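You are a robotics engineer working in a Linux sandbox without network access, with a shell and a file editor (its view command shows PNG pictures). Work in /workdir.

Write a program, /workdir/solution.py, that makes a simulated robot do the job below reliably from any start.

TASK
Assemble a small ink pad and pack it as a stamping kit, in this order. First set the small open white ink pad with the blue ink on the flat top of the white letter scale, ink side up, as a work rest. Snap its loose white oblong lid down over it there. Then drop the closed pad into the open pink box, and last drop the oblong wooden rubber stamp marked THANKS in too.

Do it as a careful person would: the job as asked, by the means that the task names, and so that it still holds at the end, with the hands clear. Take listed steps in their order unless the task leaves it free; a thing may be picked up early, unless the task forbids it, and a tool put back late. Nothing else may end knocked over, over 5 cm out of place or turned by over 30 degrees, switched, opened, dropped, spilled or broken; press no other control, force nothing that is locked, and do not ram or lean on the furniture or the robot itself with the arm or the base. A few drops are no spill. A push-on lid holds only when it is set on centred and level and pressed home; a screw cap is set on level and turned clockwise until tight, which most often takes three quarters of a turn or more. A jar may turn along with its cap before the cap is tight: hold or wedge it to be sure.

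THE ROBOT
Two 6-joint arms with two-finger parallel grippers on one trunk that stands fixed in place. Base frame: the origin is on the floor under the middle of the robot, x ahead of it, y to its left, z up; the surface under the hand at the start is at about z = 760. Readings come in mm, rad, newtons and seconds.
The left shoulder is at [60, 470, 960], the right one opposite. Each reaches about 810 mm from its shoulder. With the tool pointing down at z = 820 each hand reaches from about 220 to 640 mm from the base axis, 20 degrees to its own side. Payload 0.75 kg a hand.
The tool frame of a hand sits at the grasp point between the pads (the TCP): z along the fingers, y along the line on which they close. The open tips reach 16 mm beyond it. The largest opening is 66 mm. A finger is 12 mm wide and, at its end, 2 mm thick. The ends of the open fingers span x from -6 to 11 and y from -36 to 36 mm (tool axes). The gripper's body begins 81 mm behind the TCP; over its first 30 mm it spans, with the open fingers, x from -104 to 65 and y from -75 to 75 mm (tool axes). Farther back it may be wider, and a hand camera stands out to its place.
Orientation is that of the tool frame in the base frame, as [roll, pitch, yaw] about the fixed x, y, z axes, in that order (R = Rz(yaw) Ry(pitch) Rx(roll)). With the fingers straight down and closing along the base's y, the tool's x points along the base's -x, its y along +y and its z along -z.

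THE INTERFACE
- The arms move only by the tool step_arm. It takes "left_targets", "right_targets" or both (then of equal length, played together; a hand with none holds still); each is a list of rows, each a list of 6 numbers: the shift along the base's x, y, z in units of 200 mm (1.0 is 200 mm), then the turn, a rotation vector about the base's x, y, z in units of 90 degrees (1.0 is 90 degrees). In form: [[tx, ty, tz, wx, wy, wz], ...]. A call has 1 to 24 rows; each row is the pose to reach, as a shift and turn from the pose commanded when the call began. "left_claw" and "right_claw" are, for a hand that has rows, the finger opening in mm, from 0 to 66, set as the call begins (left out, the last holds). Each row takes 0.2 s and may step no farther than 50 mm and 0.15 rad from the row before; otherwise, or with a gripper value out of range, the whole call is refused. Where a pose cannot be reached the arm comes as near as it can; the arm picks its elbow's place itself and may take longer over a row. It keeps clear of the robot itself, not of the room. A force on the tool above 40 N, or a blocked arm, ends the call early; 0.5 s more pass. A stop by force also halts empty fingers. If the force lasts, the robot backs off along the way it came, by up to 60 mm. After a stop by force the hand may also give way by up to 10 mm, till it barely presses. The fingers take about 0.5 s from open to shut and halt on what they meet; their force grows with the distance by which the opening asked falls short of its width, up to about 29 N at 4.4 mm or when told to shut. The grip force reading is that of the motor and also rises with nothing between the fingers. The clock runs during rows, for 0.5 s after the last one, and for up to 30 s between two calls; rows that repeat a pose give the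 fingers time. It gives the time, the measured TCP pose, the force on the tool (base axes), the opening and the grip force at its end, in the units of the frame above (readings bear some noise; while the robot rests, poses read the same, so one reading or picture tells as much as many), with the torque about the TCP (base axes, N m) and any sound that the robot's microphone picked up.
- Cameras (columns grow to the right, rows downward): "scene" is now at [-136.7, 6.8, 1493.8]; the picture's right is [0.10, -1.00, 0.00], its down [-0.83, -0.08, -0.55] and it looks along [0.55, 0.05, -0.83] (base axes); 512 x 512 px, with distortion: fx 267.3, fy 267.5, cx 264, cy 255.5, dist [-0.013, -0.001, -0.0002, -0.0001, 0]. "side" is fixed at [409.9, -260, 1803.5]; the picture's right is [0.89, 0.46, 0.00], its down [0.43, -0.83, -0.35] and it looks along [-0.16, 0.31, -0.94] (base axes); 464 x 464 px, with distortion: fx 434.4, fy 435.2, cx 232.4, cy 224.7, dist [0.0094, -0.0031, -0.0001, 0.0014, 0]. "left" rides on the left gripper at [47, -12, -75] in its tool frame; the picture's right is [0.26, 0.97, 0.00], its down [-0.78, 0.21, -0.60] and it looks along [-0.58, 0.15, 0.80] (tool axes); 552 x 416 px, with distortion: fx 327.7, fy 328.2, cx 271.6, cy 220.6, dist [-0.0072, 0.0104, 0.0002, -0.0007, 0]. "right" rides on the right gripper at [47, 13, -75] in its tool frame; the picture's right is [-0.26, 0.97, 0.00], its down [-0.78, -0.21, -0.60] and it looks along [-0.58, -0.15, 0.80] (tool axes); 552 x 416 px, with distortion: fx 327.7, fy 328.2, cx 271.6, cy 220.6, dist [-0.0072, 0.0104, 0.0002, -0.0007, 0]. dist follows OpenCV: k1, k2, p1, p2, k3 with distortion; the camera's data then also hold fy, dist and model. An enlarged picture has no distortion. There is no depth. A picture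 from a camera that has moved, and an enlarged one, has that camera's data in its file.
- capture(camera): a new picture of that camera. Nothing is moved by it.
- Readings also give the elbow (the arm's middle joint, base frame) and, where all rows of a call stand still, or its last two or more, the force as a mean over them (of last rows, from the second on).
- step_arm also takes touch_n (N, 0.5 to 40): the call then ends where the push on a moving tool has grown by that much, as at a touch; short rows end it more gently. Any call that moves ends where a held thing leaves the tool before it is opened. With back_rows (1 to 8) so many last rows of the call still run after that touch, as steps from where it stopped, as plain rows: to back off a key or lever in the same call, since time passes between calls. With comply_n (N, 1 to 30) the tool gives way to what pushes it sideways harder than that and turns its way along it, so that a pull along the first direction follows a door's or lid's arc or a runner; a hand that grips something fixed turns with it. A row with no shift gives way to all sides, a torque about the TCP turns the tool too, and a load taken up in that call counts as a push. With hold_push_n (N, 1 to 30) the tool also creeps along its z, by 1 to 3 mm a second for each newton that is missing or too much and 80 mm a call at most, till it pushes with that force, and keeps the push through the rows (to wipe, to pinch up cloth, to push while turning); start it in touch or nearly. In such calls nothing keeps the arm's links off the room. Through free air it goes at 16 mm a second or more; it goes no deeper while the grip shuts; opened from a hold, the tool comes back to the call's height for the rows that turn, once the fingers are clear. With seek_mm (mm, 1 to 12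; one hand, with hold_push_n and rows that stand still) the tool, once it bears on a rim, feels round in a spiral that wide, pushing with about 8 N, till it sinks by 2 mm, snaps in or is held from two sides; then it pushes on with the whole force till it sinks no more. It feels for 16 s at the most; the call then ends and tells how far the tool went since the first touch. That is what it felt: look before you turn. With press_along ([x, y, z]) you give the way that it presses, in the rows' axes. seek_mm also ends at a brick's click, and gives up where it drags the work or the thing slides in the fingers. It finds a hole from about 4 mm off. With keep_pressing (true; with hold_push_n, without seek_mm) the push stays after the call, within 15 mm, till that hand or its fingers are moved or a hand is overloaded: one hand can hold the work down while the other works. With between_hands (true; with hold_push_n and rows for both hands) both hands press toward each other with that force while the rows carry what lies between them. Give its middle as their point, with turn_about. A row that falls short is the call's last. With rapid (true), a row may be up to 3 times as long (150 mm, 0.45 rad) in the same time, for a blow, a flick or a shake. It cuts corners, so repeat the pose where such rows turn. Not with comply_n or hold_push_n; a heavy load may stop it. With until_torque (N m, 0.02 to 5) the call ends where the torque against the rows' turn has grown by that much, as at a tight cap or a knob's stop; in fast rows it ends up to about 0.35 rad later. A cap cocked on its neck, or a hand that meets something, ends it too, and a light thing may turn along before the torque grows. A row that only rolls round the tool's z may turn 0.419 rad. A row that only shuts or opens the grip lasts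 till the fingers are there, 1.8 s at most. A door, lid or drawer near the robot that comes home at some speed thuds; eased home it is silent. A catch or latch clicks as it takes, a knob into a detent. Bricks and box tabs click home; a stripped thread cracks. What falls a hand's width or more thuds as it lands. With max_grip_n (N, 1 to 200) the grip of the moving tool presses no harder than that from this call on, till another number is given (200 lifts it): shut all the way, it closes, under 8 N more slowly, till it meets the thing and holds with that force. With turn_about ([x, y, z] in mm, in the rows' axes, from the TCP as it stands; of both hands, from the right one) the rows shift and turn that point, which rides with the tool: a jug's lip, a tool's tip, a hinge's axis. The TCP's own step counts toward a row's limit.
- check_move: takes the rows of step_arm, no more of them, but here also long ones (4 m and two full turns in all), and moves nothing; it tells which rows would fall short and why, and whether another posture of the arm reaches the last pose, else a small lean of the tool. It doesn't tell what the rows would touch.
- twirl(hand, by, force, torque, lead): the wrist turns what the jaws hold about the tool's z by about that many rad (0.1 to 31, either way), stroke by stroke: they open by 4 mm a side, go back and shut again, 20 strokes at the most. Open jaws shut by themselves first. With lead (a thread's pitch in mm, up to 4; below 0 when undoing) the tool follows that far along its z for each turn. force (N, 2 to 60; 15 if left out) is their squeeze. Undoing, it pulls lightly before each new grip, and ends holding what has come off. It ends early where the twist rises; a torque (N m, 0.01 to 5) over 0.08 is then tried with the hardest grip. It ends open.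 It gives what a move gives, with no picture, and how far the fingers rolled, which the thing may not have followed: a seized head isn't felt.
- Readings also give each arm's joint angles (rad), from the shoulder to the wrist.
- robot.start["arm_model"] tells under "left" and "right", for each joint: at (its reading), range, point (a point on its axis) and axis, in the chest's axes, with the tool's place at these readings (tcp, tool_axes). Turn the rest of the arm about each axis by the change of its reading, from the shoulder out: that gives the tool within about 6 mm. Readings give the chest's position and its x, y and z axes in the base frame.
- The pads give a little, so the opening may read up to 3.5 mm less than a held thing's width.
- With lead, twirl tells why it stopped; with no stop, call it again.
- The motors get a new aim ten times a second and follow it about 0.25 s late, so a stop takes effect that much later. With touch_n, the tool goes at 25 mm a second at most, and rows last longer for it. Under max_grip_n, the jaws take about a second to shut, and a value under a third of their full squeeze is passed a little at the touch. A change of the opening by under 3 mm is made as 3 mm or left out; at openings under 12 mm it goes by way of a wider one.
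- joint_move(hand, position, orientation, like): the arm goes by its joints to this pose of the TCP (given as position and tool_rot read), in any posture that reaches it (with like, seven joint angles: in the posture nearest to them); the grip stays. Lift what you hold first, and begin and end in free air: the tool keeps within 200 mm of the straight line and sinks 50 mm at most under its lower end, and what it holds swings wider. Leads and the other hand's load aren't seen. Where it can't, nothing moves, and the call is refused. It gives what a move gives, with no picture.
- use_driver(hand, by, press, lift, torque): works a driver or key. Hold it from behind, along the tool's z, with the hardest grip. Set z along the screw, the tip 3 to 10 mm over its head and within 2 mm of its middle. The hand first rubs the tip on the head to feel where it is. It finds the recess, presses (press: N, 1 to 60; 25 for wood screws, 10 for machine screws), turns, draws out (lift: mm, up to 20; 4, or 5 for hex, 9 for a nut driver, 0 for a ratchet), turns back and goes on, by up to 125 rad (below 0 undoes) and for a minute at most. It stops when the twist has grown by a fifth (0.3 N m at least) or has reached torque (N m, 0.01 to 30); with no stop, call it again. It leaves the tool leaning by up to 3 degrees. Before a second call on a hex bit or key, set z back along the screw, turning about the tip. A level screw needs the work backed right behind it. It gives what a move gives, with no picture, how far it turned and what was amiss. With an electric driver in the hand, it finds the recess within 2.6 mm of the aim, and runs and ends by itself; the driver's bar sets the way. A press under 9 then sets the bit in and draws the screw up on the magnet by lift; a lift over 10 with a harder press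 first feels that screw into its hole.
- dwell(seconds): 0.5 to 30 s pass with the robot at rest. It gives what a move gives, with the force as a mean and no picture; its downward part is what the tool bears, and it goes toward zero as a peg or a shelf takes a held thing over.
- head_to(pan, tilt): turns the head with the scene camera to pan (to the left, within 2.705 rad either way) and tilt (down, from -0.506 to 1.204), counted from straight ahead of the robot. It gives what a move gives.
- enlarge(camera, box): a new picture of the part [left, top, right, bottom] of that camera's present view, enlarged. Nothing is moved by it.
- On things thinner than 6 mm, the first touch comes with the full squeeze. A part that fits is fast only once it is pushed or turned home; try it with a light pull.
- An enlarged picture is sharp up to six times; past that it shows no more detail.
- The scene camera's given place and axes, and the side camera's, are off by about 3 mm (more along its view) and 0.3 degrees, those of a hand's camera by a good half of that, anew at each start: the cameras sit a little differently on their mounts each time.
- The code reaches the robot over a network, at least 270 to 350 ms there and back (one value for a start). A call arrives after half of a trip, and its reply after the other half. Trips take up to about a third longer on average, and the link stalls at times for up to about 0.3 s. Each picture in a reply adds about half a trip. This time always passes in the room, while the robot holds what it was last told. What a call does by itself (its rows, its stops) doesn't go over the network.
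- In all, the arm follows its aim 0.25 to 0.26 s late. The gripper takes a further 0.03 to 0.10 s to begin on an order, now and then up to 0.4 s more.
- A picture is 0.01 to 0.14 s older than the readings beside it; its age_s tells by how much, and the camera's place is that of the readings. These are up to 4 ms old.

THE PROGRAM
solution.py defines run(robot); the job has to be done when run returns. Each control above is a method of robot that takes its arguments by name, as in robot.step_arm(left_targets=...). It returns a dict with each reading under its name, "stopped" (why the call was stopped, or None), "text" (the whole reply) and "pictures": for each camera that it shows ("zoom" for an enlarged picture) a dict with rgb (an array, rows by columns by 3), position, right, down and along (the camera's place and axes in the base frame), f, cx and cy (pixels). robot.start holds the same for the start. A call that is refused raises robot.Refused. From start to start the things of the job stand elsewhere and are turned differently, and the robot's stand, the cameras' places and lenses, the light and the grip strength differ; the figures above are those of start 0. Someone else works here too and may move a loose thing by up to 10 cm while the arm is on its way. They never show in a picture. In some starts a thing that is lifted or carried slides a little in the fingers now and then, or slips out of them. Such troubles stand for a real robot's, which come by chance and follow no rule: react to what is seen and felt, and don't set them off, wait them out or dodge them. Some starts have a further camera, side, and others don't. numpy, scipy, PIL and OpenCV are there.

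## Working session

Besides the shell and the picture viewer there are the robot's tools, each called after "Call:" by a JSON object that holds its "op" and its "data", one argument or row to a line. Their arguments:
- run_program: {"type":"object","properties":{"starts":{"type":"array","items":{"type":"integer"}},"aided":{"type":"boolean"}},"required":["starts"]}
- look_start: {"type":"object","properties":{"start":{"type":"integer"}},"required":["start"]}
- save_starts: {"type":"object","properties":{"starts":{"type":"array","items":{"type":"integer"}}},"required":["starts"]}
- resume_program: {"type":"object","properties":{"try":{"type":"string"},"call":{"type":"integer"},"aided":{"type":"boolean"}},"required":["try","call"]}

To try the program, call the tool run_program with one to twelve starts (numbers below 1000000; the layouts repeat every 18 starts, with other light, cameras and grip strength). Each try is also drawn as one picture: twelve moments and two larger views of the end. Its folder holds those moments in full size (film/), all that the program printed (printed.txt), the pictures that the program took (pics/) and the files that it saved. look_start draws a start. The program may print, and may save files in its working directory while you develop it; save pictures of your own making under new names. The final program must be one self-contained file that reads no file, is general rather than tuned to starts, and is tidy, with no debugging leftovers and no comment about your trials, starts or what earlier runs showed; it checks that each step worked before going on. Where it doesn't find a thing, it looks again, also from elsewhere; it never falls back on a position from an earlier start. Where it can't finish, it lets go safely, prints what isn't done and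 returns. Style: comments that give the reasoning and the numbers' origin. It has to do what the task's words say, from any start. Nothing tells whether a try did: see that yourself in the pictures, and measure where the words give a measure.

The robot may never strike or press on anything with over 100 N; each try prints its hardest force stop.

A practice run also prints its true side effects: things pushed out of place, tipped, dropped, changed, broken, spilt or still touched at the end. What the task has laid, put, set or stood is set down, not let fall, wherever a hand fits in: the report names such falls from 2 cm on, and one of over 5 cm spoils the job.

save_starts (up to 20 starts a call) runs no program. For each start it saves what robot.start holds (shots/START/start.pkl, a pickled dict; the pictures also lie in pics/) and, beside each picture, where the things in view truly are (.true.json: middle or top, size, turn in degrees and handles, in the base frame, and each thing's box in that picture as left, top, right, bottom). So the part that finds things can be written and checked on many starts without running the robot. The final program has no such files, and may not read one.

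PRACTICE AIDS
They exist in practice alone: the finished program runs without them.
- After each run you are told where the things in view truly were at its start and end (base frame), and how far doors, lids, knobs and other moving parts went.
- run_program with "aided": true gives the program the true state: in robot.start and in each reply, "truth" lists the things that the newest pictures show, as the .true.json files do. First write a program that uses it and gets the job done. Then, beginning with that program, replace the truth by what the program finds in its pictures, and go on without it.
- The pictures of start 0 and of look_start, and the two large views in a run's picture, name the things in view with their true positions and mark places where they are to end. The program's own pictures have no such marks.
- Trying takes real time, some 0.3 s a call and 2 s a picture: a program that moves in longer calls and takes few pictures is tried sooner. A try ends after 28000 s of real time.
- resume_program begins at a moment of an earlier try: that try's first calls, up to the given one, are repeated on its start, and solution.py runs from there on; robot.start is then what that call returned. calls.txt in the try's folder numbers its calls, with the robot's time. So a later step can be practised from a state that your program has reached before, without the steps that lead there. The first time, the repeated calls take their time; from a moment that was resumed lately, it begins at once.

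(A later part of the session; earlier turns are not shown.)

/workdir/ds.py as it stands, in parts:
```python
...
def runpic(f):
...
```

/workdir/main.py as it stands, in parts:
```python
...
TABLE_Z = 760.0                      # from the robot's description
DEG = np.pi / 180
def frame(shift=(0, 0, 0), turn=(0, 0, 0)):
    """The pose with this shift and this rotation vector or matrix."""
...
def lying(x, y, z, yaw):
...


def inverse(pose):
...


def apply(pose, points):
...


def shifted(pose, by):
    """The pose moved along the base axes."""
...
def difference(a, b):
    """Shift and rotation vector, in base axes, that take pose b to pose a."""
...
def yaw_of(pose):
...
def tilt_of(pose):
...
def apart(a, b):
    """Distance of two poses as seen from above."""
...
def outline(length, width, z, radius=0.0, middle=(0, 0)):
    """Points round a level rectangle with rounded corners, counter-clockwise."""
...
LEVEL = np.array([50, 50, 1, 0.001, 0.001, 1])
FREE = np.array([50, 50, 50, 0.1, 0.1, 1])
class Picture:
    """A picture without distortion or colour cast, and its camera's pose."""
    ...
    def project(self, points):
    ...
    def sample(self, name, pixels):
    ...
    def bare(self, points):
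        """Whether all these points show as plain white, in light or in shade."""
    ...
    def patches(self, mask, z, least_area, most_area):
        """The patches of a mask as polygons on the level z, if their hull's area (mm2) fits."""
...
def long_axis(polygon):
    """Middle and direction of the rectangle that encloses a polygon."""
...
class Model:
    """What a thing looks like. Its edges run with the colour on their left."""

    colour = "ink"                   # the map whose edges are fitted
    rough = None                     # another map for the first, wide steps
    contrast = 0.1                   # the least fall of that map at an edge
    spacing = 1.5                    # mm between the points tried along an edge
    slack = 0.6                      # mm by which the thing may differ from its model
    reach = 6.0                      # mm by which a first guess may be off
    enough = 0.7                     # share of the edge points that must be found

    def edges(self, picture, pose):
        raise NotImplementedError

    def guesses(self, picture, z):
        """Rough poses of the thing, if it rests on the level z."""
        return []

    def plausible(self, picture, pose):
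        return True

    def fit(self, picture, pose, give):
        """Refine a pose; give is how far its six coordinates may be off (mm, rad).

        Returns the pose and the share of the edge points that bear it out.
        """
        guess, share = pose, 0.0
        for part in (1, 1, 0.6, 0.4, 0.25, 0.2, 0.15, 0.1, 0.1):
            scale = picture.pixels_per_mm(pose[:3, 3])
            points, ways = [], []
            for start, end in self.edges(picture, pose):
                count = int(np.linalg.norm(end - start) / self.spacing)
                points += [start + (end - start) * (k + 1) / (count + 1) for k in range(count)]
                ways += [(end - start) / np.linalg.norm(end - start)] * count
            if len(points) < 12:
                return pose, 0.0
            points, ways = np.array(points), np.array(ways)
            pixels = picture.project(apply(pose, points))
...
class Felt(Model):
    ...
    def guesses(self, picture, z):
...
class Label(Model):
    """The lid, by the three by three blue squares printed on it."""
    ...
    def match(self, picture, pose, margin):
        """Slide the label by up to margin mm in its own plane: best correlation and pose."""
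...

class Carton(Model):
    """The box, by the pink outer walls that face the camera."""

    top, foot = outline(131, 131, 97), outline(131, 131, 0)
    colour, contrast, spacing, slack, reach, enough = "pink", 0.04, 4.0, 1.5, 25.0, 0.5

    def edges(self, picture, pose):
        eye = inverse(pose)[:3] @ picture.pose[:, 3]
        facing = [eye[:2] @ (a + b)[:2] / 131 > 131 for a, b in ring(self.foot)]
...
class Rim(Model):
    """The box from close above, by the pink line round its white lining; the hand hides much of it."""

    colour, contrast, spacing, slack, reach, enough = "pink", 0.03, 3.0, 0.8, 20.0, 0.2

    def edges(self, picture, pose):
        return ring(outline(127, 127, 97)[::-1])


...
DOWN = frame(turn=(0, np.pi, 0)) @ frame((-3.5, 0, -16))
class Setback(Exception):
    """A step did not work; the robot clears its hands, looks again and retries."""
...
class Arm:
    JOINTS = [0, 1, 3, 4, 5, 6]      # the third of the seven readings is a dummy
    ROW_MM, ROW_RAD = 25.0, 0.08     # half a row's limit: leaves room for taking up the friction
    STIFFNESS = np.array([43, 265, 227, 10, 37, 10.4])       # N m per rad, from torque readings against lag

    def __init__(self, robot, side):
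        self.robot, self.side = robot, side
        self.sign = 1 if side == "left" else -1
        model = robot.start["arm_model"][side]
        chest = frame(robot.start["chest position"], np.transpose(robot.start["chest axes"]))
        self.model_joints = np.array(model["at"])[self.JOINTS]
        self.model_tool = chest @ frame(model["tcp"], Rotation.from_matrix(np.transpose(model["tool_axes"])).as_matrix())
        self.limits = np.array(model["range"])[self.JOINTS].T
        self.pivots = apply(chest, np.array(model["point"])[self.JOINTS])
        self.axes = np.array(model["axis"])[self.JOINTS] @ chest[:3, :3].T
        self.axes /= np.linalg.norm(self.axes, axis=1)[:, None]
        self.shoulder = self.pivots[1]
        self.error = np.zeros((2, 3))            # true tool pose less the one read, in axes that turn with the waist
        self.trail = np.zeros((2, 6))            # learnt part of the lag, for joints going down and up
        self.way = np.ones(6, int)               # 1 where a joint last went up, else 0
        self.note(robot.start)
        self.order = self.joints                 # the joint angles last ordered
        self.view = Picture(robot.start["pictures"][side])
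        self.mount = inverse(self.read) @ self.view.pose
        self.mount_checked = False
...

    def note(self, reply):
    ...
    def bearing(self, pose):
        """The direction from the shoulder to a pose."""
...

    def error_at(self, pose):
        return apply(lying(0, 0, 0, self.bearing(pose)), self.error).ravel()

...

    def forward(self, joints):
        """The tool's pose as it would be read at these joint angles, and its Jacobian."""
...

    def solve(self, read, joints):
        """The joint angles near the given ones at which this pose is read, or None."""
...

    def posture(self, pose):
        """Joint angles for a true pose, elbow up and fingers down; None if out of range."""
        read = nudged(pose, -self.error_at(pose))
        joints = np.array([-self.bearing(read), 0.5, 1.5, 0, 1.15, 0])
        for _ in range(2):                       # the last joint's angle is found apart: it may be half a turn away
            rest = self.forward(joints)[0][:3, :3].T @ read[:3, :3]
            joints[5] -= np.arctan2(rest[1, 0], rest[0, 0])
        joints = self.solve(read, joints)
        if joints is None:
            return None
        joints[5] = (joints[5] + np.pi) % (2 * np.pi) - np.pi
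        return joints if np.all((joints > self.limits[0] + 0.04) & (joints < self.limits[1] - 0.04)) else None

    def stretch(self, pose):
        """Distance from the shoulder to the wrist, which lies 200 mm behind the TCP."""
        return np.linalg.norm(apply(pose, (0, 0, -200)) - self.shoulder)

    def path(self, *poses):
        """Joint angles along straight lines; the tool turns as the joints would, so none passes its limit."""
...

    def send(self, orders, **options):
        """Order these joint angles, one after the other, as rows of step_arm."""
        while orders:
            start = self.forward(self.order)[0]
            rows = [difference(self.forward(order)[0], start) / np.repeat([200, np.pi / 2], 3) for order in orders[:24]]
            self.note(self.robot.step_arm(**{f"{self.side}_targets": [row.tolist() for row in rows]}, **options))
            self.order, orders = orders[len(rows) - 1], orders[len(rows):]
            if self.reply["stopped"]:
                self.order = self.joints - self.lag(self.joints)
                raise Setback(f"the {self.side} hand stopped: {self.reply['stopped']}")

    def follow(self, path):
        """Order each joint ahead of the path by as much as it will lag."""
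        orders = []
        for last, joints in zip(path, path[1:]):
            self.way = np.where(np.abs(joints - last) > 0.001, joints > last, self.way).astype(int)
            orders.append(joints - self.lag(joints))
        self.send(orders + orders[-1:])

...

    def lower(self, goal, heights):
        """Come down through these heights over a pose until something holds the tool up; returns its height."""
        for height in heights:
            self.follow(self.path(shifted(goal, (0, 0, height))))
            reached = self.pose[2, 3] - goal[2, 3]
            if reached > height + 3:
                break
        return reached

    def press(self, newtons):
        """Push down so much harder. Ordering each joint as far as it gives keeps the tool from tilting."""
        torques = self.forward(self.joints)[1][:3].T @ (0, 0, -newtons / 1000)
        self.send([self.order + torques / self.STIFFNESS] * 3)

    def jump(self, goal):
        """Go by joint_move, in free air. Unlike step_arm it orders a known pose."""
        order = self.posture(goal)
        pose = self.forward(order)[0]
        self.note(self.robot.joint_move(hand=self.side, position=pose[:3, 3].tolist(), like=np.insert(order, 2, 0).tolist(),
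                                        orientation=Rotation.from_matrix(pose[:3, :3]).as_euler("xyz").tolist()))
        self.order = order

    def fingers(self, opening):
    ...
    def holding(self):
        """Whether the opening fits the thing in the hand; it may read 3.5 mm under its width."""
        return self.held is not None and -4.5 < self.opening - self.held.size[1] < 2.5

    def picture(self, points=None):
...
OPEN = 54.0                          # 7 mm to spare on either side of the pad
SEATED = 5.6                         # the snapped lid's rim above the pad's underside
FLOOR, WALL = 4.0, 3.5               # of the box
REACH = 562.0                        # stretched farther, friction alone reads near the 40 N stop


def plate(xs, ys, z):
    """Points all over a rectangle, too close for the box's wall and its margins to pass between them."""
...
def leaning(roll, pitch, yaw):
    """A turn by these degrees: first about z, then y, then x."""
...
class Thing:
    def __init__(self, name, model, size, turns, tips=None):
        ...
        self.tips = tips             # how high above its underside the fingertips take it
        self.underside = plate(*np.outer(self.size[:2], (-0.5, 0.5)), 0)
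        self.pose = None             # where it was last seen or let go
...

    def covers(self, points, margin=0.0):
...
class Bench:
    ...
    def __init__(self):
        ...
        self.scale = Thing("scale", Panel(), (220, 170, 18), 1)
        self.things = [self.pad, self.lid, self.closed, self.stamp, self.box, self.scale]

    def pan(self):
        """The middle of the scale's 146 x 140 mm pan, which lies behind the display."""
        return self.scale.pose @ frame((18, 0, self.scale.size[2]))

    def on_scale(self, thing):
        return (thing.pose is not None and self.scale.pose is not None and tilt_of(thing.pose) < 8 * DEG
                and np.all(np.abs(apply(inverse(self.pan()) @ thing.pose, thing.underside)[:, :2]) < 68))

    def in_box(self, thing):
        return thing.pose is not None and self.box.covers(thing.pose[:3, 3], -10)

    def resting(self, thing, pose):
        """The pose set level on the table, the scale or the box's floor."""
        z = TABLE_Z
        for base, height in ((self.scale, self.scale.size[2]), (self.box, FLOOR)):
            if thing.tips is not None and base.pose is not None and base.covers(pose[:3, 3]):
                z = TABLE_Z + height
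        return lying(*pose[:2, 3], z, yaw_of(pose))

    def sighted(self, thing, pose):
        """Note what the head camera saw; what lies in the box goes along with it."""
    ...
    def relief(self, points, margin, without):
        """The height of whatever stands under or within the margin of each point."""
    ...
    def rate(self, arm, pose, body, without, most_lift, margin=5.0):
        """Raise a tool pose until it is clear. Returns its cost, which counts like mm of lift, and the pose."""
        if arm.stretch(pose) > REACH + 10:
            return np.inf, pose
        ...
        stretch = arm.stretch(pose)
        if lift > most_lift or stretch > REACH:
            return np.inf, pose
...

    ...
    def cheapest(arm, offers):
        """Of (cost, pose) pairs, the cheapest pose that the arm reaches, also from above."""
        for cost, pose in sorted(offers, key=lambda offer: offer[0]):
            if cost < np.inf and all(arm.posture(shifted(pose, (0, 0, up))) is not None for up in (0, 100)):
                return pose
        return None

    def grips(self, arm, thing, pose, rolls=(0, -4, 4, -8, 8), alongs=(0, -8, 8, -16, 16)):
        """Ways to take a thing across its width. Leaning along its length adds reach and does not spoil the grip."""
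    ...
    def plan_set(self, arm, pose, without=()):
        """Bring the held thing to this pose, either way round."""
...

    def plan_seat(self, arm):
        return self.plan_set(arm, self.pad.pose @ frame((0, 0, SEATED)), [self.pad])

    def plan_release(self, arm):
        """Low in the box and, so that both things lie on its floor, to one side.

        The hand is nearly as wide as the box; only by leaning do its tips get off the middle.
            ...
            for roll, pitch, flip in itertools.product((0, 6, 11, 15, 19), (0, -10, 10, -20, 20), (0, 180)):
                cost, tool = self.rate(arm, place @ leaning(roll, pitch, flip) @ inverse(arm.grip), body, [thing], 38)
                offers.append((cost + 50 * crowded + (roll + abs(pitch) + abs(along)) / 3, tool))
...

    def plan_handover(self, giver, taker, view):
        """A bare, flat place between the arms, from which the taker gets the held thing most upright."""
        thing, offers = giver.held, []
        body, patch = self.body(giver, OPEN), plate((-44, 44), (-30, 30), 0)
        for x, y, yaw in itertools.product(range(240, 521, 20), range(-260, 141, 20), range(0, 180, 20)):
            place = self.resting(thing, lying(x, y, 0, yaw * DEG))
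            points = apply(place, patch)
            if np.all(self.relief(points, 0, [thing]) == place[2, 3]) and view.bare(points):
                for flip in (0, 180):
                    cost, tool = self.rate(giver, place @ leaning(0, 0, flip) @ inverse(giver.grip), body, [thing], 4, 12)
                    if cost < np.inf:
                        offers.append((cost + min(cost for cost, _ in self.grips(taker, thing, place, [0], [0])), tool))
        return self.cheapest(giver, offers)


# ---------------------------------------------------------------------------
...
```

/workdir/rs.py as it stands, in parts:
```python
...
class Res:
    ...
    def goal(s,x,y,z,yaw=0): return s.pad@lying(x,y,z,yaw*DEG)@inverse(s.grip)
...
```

```bash
cd /workdir && python3 sheet.py pics/a.png 2 1 runs/018_start12/pics/049_zoom.png runs/018_start12/pics/056_left.png && cat > /tmp/t8.py <<'E'
import sys; sys.path.insert(0,'/workdir')
from main import *
import ds
np.set_printoptions(precision=1,suppress=True)
p=Picture(ds.runpic('/workdir/runs/018_start12/pics/049_zoom.png'))
m=Label(12)
fits=[m.fit(p,g,FREE) for g in m.guesses(p,760)]
for f,s in fits:
    print(f[:3,3],yaw_of(f)/DEG,tilt_of(f)/DEG,s)
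    for k in range(4):
        q=f@frame((4,0,0))@frame(turn=(0,0,k*np.pi/2))@frame((-4,0,0))
        print('  ',k,m.match(p,q,1)[0])
E
python3 /tmp/t8.py
```

```text
(no output)
```

View /workdir/pics/a.png

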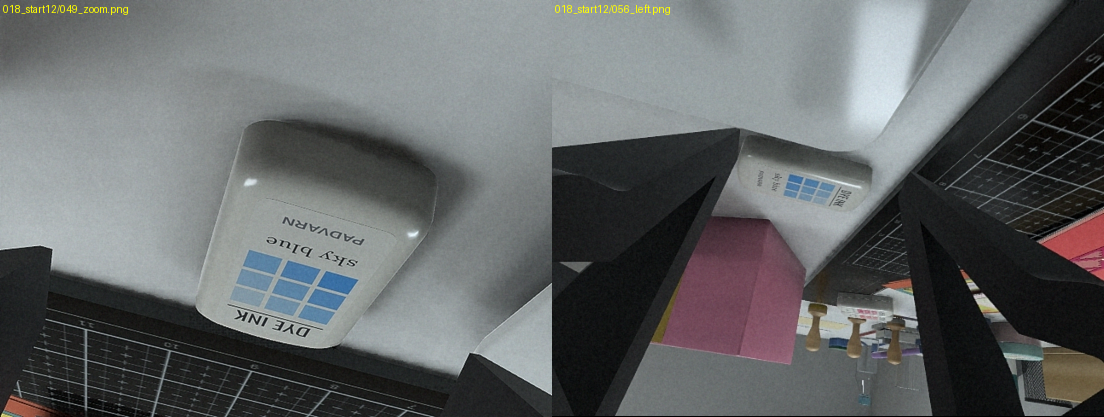

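```bash
cd /workdir && cat > /tmp/t8.py <<'E'
import sys; sys.path.insert(0,'/workdir')
from main import *
import ds
np.set_printoptions(precision=1,suppress=True)
p=Picture(ds.runpic('/workdir/runs/018_start12/pics/049_zoom.png'))
m=Label(12)
for z in (750,755,760,765,770):
  fits=[m.fit(p,g,FREE) for g in m.guesses(p,z)]
  for f,s in fits:
    print(z,f[:3,3],yaw_of(f)/DEG,tilt_of(f)/DEG,s,[round(m.match(p,f@frame((4,0,0))@frame(turn=(0,0,k*np.pi/2))@frame((-4,0,0)),1)[0],2) for k in range(4)])
mask = cv2.morphologyEx((p.maps["blue"] > 0.1).astype(np.uint8), cv2.MORPH_CLOSE, np.ones((9, 9), np.uint8))
for patch in p.patches(mask, 772, 10, 11000):
    (x,y),_=long_axis(patch); print(x,y,cv2.contourArea(cv2.convexHull(patch)))
    print([round(m.match(p, lying(x, y, 760, yaw) @ frame((-4, 0, 0)), 7)[0],2) for yaw in np.arange(0, 360, 7.5) * DEG])
E
python3 /tmp/t8.py
```

```text
750 [464.6   7.7 745.7] 94.97522404857497 5.202432510547516 1.0 [0.71, 0.38, 0.69, 0.83]
443.44553 6.828886 332.92079062308403
[0.32, 0.32, 0.29, 0.27, 0.21, 0.17, 0.14, 0.13, 0.08, 0.1, 0.13, 0.22, 0.26, 0.27, 0.26, 0.21, 0.15, 0.13, 0.12, 0.13, 0.14, 0.14, 0.15, 0.19, 0.23, 0.23, 0.21, 0.15, 0.12, 0.11, 0.14, 0.13, 0.11, 0.1, 0.16, 0.24, 0.3, 0.32, 0.27, 0.19, 0.14, 0.11, 0.09, 0.1, 0.14, 0.18, 0.22, 0.28]
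```

```bash
cd /workdir && sed -n '/PACK stamp/,$p' runs/018_start5/log.txt | cut -c1-200 | head -44; grep -c STOPPED runs/01[78]*/log.txt
```

```text
[128 196s] PACK stamp
[128 196s] TAKE right stamp
[129 199s]   fingers 54.0 54.0 0.0
[129 199s] PARK left
[131 209s]   move l 2 [ 283.5  420.  1046. ] [-1.3  0.7 -0.8][-0.2  0.5 -0.1] F [ 2. -2. -9.] s367
[134 217s]   move r 2 [ 235.5 -243.7  855. ] [-1.4 -0.4 -0.3][ 0.1  0.1 -0.4] F [ -6. -11.   0.] s302
[135 217s]   mount True [-0.9  0.8 -1.6]
[136 217s]  look stamp True 1 [ 249.4 -241.7  760. ] y7.9 t0.0 err [-0.6  8.4  0.4][ 2.1 -1.3 -0.2] sh [1.0] TRUE [254.0, -243.0] z760.0 y-172.0 t0
[137 220s]   move r 1 [ 247.9 -241.9  805. ] [ 1.2  0.1 -0. ][ 0.  -0.2 -0.1] F [-8. -9.  4.] s299
[138 220s]  look stamp True 1 [ 249.2 -239.6  760. ] y8.3 t0.0 err [ 0.3  8.2 -0.3][ 2.3 -0.1 -0.2] sh [1.0] TRUE [254.0, -243.0] z760.0 y-172.0 t0
[139 222s]   move r 1 [ 252.7 -239.1  804. ] [ 1.1  1.3 -0.3][ 0.2 -0.1  0.2] F [-4. -5.  5.] s304
[141 225s]   lower 2 (4, 0) [0.1 0.1 1.2][ 0.1 -0.   0.1] F [2. 2. 7.]
[142 227s]   fingers 0 32.9 32.9
[143 231s]    STOPPED stopped in row 10 (right hand): the held thing left the tool; the commanded pose is now the measured one
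[143 231s] PRINT Setback: the right hand stopped: stopped in row 10 (right hand): the held thing left the tool; the commanded pose is now the measured one
[143 231s] CLEAR_HANDS
[146 236s]   fingers 54.0 53.6 0.0
[146 236s] PARK right
[147 241s]   move r 1 [ 283.5 -420.  1046. ] [-0.5 -0.2 -1.3][ 0.1 -0.2  0.3] F [ 0.  2. -9.] s366
[148 242s] PARK left
[152 244s]  glance box True [351.  -63.7 760. ] y-5.1 t0.0 TRUE [353.0, -64.0] z760.0 y175.0 t0
[153 244s]  glance scale True [368.9 170.8 760. ] y-0.6 t0.0 TRUE [370.0, 170.0] z760.0 y-90.0 t0
[154 244s]  glance stamp False [ 250.6 -238.2  760. ] y9.3 t0.0 TRUE [264.0, -304.0] z760.0 y-175.0 t180
[159 257s]   move r 2 [ 263.5 -130.  1006. ] [ 0.5 -0.   0.7][-0.1  0.   0.2] F [ -8. -14.  -6.] s466
[160 257s]  SEARCH stamp True [ 920.2 -286.   760. ] y52.4 t0.0 TRUE [264.0, -304.0] z760.0 y-175.0 t180
[160 257s] PACK stamp
[160 257s] TAKE left stamp
[161 259s]   fingers 54.0 53.8 0.0
[161 259s] PRINT Setback: the left hand cannot get at the stamp
[161 259s] CLEAR_HANDS
[163 262s] PARK right
[164 264s] PARK left
[168 266s]  glance box True [351.  -63.7 760. ] y-5.1 t0.0 TRUE [353.0, -64.0] z760.0 y175.0 t0
[169 266s]  glance scale True [368.9 170.8 760. ] y-0.5 t0.0 TRUE [370.0, 170.0] z760.0 y-90.0 t0
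[170 266s]  glance stamp False [ 920.2 -286.   760. ] y52.4 t0.0 TRUE [264.0, -304.0] z760.0 y-175.0 t180
[174 275s]   move r 1 [ 403.5 -420.  1006. ] [-1.7  0.1  0.8][-0.   0.2 -0. ] F [-13.  -1.  -4.] s426
[175 275s]  SEARCH stamp True [ 982.8 -629.2  760. ] y124.1 t0.0 TRUE [264.0, -304.0] z760.0 y-175.0 t180
[175 275s] PACK stamp
[175 275s] TAKE left stamp
[176 277s]   fingers 54.0 53.8 0.2
[176 277s] PRINT Setback: the left hand cannot get at the stamp
[176 277s] CLEAR_HANDS
[178 280s] PARK right
[179 281s] PARK left
runs/017_start0/log.txt:0
runs/018_start12/log.txt:0
runs/018_start14/log.txt:0
runs/018_start18/log.txt:0
runs/018_start3/log.txt:1
runs/018_start5/log.txt:1
runs/018_start6/log.txt:0
```

```bash
cd /workdir && ls runs/018_start5/pics | grep png | tr '\n' ' ' | cut -c500-1300; python3 - <<'E'
import json,glob
for f in sorted(glob.glob('/workdir/runs/018_start5/pics/*.json'))[:0]: print(f)
E
grep -n "capture\|enlarge" runs/018_start5/calls.txt | awk -F: '{print NR": "$2}' | sed -n 48,62p
```

```text
20_zoom.png 121_zoom.png 123_left.png 125_zoom.png 132_zoom.png 136_zoom.png 138_zoom.png 146_zoom.png 147_zoom.png 148_zoom.png 157_zoom.png 165_right.png 166_zoom.png 169_zoom.png 183_scene.png 184_zoom.png 185_zoom.png 186_zoom.png 187_zoom.png 188_zoom.png 189_zoom.png 192_right.png 200_scene.png 201_zoom.png 202_zoom.png 203_zoom.png 204_zoom.png 205_zoom.png 206_zoom.png 208_right.png 216_scene.png 217_zoom.png 218_zoom.png 219_zoom.png 220_zoom.png 221_zoom.png 222_zoom.png 224_right.png 232_scene.png 233_zoom.png 234_zoom.png 235_zoom.png 236_zoom.png 237_zoom.png 238_zoom.png 240_right.png 248_scene.png 249_zoom.png 250_zoom.png 251_zoom.png 252_zoom.png 253_zoom.png 254_zoom.png 256_right.png 264_scene.png 265_zoom.png 266_zoom.png 267_zoom.png 268_zoom.png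 269_zoom.png 270_zoom.p
48: 138 220.8 s enlarge
49: 151 244.9 s capture
50: 152 245.4 s enlarge
51: 153 246.4 s enlarge
52: 154 247.0 s enlarge
53: 155 247.7 s enlarge
54: 156 248.7 s enlarge
55: 157 249.3 s enlarge
56: 160 257.3 s capture
57: 167 266.7 s capture
58: 168 267.2 s enlarge
59: 169 268.1 s enlarge
60: 170 268.7 s enlarge
61: 171 269.8 s enlarge
62: 172 270.9 s enlarge
```

```bash
cd /workdir && P=runs/018_start5/pics; python3 sheet.py pics/a.png 3 0.8 $P/183_scene.png $P/186_zoom.png $P/187_zoom.png $P/169_zoom.png $P/192_right.png $P/208_right.png
```

```text
(no output)
```

View /workdir/pics/a.png

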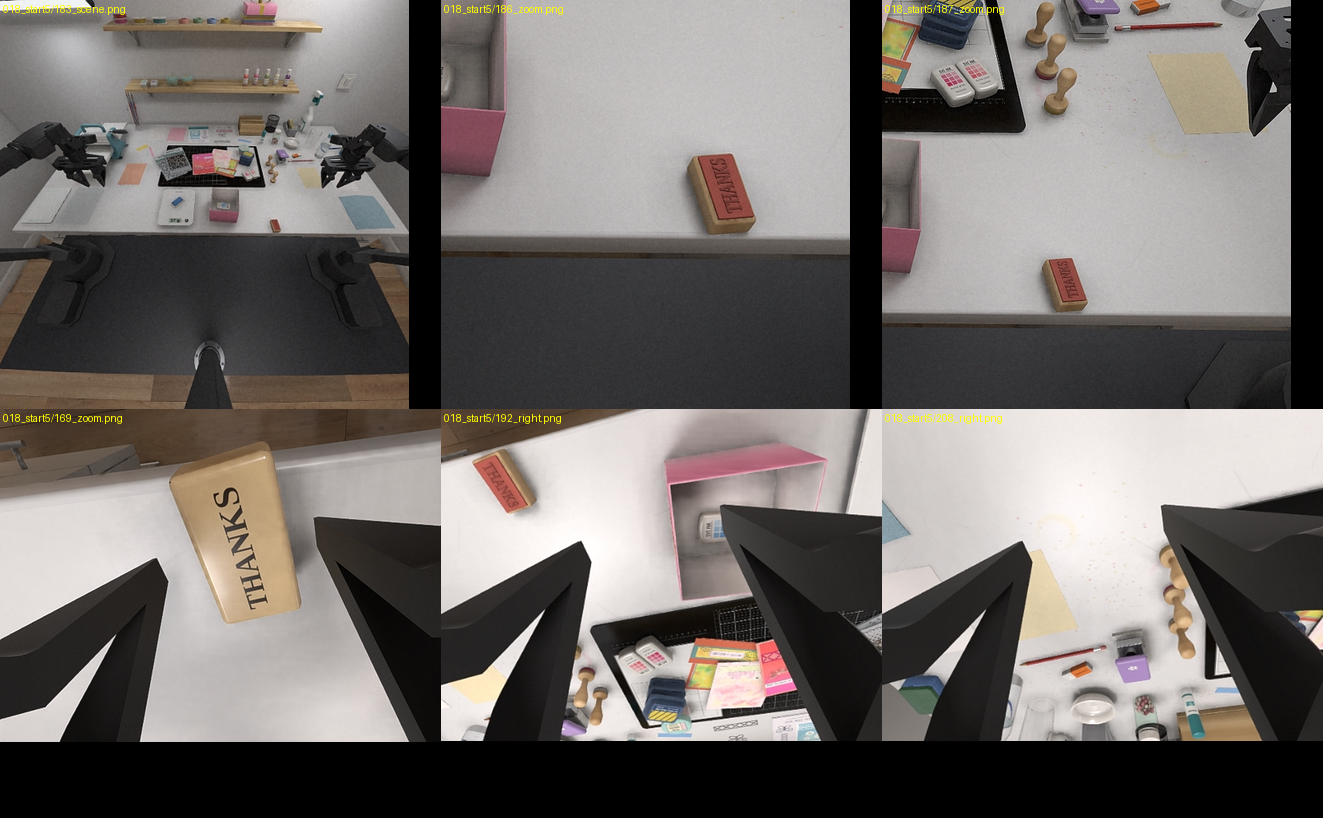

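```bash
cd /workdir && cp -r src src_v1
python3 - <<'E'
import re
f='/workdir/src/c_arm.py'; s=open(f).read()
s=s.replace('''    ROW_MM, ROW_RAD = 25.0, 0.08     # half a row's limit: leaves room for taking up the friction
    STIFFNESS = np.array([43, 265, 227, 10, 37, 10.4])       # N m per rad, from torque readings against lag
''','''    ROW_MM, ROW_RAD = 25.0, 0.08     # about half a row's limit
    STIFFNESS = np.array([43, 265, 227, 10, 37, 10.4])       # N m per rad, from torque readings against lag
    DOUBT = np.repeat([0.03, 4.0], [6, 3])                   # usual size of the offsets below (rad, mm)
''')
s=s.replace('''        self.error = np.zeros((2, 3))            # true tool pose less the one read, in axes that turn with the waist
''','''        self.offsets = np.zeros(9)               # of the six joints from their readings, and of the head camera's place
''')
a=s.index('    def error_at(self, pose):'); b=s.index('    def forward(self, joints):')
s=s[:a]+'''    def pose_at(self, joints):
        """Where the tool truly is at these readings."""
        return shifted(self.forward(joints + self.offsets[:6])[0], self.offsets[6:])

    @property
    def pose(self):
        return self.pose_at(self.joints)

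    def calibrate(self, pose):
        """Take this as the tool's true pose by the least change of the offsets, unless it is too far off to be so."""
        most = (14, 14, 8, 4 * DEG, 4 * DEG, 5 * DEG) if self.offsets.any() else (25, 25, 15, 10 * DEG, 10 * DEG, 12 * DEG)
        if np.any(np.abs(difference(pose, self.pose)) > most):
            return False
        for _ in range(3):
            slopes = np.c_[self.forward(self.joints + self.offsets[:6])[1], np.eye(6, 3)] * self.DOUBT
            self.offsets += self.DOUBT * (np.linalg.pinv(slopes) @ difference(pose, self.pose))
        return True

'''+s[b:]
a=s.index('    def posture(self, pose):'); b=s.index('    def stretch(self, pose):')
s=s[:a]+'''    def posture(self, pose):
        """The joints' readings at a true pose, elbow up and fingers down; None if the arm is too short."""
        pose = shifted(pose, -self.offsets[6:])
        joints = np.array([-self.bearing(pose), 0.5, 1.5, 0, 1.15, 0])
        for _ in range(2):                       # the last joint's angle is found apart: it may be half a turn away
            rest = self.forward(joints)[0][:3, :3].T @ pose[:3, :3]
            joints[5] -= np.arctan2(rest[1, 0], rest[0, 0])
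        joints = self.solve(pose, joints)
        return None if joints is None else (joints - self.offsets[:6] + np.pi) % (2 * np.pi) - np.pi

    def at_ease(self, pose):
        """Whether a pose keeps the joints off their ends and the wrist bent; straight, it would have to spin."""
        joints = self.posture(pose)
        return joints is not None and joints[4] > 0.4 and np.all((joints > self.limits[0] + 0.06) & (joints < self.limits[1] - 0.06))

'''+s[b:]
a=s.index('    def send(self, orders, **options):'); b=s.index('    def follow(self, path):')
s=s[:a]+'''    def send(self, orders, **options):
        """Order these joint angles, one after the other, as rows of step_arm."""
        steps = []
        for last, order in zip([self.order, *orders], orders):       # taking up the friction can make a row too long
            way = difference(self.forward(order)[0], self.forward(last)[0]).reshape(2, 3)
            count = int(np.max(np.linalg.norm(way, axis=1) / (40, 0.12))) + 1
            steps += [last + (order - last) * (k + 1) / count for k in range(count)]
        while steps:
            start = self.forward(self.order)[0]
            rows = [difference(self.forward(order)[0], start) / np.repeat([200, np.pi / 2], 3) for order in steps[:24]]
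            self.note(self.robot.step_arm(**{f"{self.side}_targets": [row.tolist() for row in rows]}, **options))
            self.order, steps = steps[len(rows) - 1], steps[len(rows):]
            if self.reply["stopped"]:
                self.order = self.joints         # a stop makes the measured pose the commanded one
                raise Setback(f"the {self.side} hand {self.reply['stopped']}")

'''+s[b:]
a=s.index('    def lower(self, goal, heights):'); b=s.index('    def jump(self, goal):')
s=s[:a]+'''    def lower(self, goal, heights):
        """Aim at these heights over a pose until the tool is there or blocked; returns how high it has stayed."""
        for height in heights:
            self.follow(self.path(shifted(goal, (0, 0, height))))
            reached = self.pose[2, 3] - goal[2, 3]
            if reached < 1.5 or reached > height + 7:                # friction alone holds it back by 4 mm at most
                break
        return reached

    def press(self, forces, sound):
        """Push down with these forces in turn until the sound is heard, then ease off.

        Ordering each joint as far as it gives keeps the tool from tilting.
        """
        eased, give = self.order, self.forward(self.joints)[1][:3].T @ (0, 0, -0.001) / self.STIFFNESS
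        for newtons in forces:
            self.send([eased + newtons * give] * 3)
            if sound in self.reply["text"]:
                break
        self.send([eased] * 2)

'''+s[b:]
s=s.replace('''        return self.held is not None and -4.5 < self.opening - self.held.size[1] < 2.5
''','''        return self.held is not None and self.held.least_width - 4.5 < self.opening < self.held.size[1] + 2.5
''')
open(f,'w').write(s)

f='/workdir/src/b_vision.py'; s=open(f).read()
s=s.replace('''    enough = 0.7                     # share of the edge points that must be found
''','''    enough = 0.7                     # share of the edge points that must be found
    give = FREE                      # what a close view can tell of its pose
''')
s=s.replace('''    def guesses(self, picture, z):
        mask = cv2.morphologyEx((picture.maps["blue"] > 0.1)''','''    def fit(self, picture, pose, give):
        """The squares fit in four turns; the words tell which is right."""
        pose, share = super().fit(picture, pose, give)
        middle = frame((self.middle, 0, 0))
        turned = [pose @ middle @ lying(0, 0, 0, k * np.pi / 2) @ inverse(middle) for k in range(4)]
        return max(turned, key=lambda pose: self.match(picture, pose, 1)[0]) if share >= self.enough else pose, share

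    def guesses(self, picture, z):
        mask = cv2.morphologyEx((picture.maps["blue"] > 0.1)''')
s=s.replace('''class Carton(Model):''','''class Tumbled(Block):
    """The stamp after a fall, with any long face up: a block midway between its width and its height."""

    body = np.vstack([outline(60, 29, z, radius=2) for z in (2, 28)])
    slack, give = 3.5, LEVEL

    def plausible(self, picture, pose):
        """Wood and red rubber have more green than blue in them, the pink box has less."""
        pixels = picture.project(apply(pose, outline(46, 16, 24, 4)))
        tan, rose = (np.median(picture.sample(name, pixels)) for name in ("tan", "rose"))
        return tan > 0.03 and rose < tan


class Carton(Model):''')
s=s.replace('''    colour, contrast, spacing, slack, reach, enough = "pink", 0.03, 3.0, 0.8, 20.0, 0.2
''','''    colour, contrast, spacing, slack, reach, enough, give = "pink", 0.03, 3.0, 0.8, 20.0, 0.2, LEVEL
''')
open(f,'w').write(s)

f='/workdir/src/d_bench.py'; s=open(f).read()
s=s.replace('''        self.underside = plate(''','''        self.least_width = size[1]   # that the fingers may find
        self.underside = plate(''')
s=s.replace('''        self.things = [self.pad, self.lid, self.closed, self.stamp, self.box, self.scale]
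''','''        self.things = [self.pad, self.lid, self.closed, self.stamp, self.box, self.scale]
        self.reach, self.drop = REACH, DROP

    def ease(self):
        """Allow more where no plan was found; the arms are 590 mm long to the wrist."""
        self.reach, self.drop = min(self.reach + 10, 582), self.drop + 20

    def shut(self, pose):
        """From now on pad and lid are one thing."""
        self.closed.pose, self.pad.pose, self.lid.pose = self.resting(self.closed, pose), None, None

    def fell(self, thing):
        if thing is self.stamp:
            thing.model, thing.size[2], thing.least_width = Tumbled(), 34, 25

    @staticmethod
    def in_front(pose):
        """Whether a pose is on the near part of the table; the craft supplies lie behind it."""
        return 170 < pose[0, 3] < 620 and abs(pose[1, 3]) < 680
''')
s=s.replace('''REACH = 562.0                        # stretched farther, friction alone reads near the 40 N stop
''','''REACH = 562.0                        # stretched farther, friction alone reads near the 40 N stop
DROP = 38.0                          # the highest fall into the box; the hand does not fit in much deeper
''')
s=s.replace('''                z = TABLE_Z + height
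        return''','''                z = TABLE_Z + height
        if thing is self.lid and self.pad.pose is not None and self.pad.covers(pose[:3, 3]):
            z += SEATED
        return''')
s=s.replace('''        if arm.stretch(pose) > REACH + 10:''','''        if arm.stretch(pose) > self.reach + 10:''').replace("stretch > REACH:","stretch > self.reach:")
s=s.replace('''all(arm.posture(shifted(pose, (0, 0, up))) is not None for up in (0, 100))''','''all(arm.at_ease(shifted(pose, (0, 0, up))) for up in (0, 60))''')
s=s.replace('''body, [thing], 38)''','''body, [thing], self.drop)''')
s=s.replace('''    def plan_seat(self, arm):
        return self.plan_set(''','''    def plan_seat(self, arm):
        """A straight push needs the lid gripped in the middle and nearly upright."""
        tips = inverse(arm.grip) @ inverse(DOWN)
        if tilt_of(tips) > 20 * DEG or abs(tips[0, 3]) > 7:
            return None
        return self.plan_set(''')
a=s.index('    def plan_handover(')
s=s[:a]+'''    def plan_handover(self, giver, taker, view):
        """A bare, flat place near by, from which the taker gets the held thing most upright."""
        thing, offers = giver.held, []
        body, patch = self.body(giver, OPEN), plate((-44, 44), (-30, 30), 0)
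        for x, y, yaw in itertools.product(range(260, 521, 20), range(-260, 401, 20), range(0, 180, 20)):
            place = self.resting(thing, lying(x, y, 0, yaw * DEG))
            points = apply(place, patch)
            if np.all(self.relief(points, 0, [thing]) == place[2, 3]) and view.bare(points):
                for flip in (0, 180):
                    cost, tool = self.rate(giver, place @ leaning(0, 0, flip) @ inverse(giver.grip), body, [thing], 4, 12)
                    if cost < np.inf:
                        cost += 2 * min(cost for cost, _ in self.grips(taker, thing, place, [0], [0]))
                        offers.append((cost + apart(tool, giver.pose) / 30, tool))
        return self.cheapest(giver, offers)
'''
open(f,'w').write(s)
E
python3 - <<'E'
import sys; sys.path.insert(0,'/workdir')
from main import *
import lib0
class R: start=lib0.start(0)
a=Arm(R,'left'); print(a.limits, a.pivots)
E
```

```text
[[-3.05433 -1.81514  0.03491 -3.05433 -1.8326  -3.05433]
 [ 3.05433  1.22173  3.10669  3.05433  2.19911  3.05433]] [[  60.094    469.988    912.     ]
 [  60.094    469.988    960.1    ]
 [ 111.98184  409.17762 1255.3    ]
 [ 238.0523   261.4524  1303.1    ]
 [ 301.03754  187.6398  1327.     ]
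 [ 300.13768  188.33998 1222.2    ]]
```

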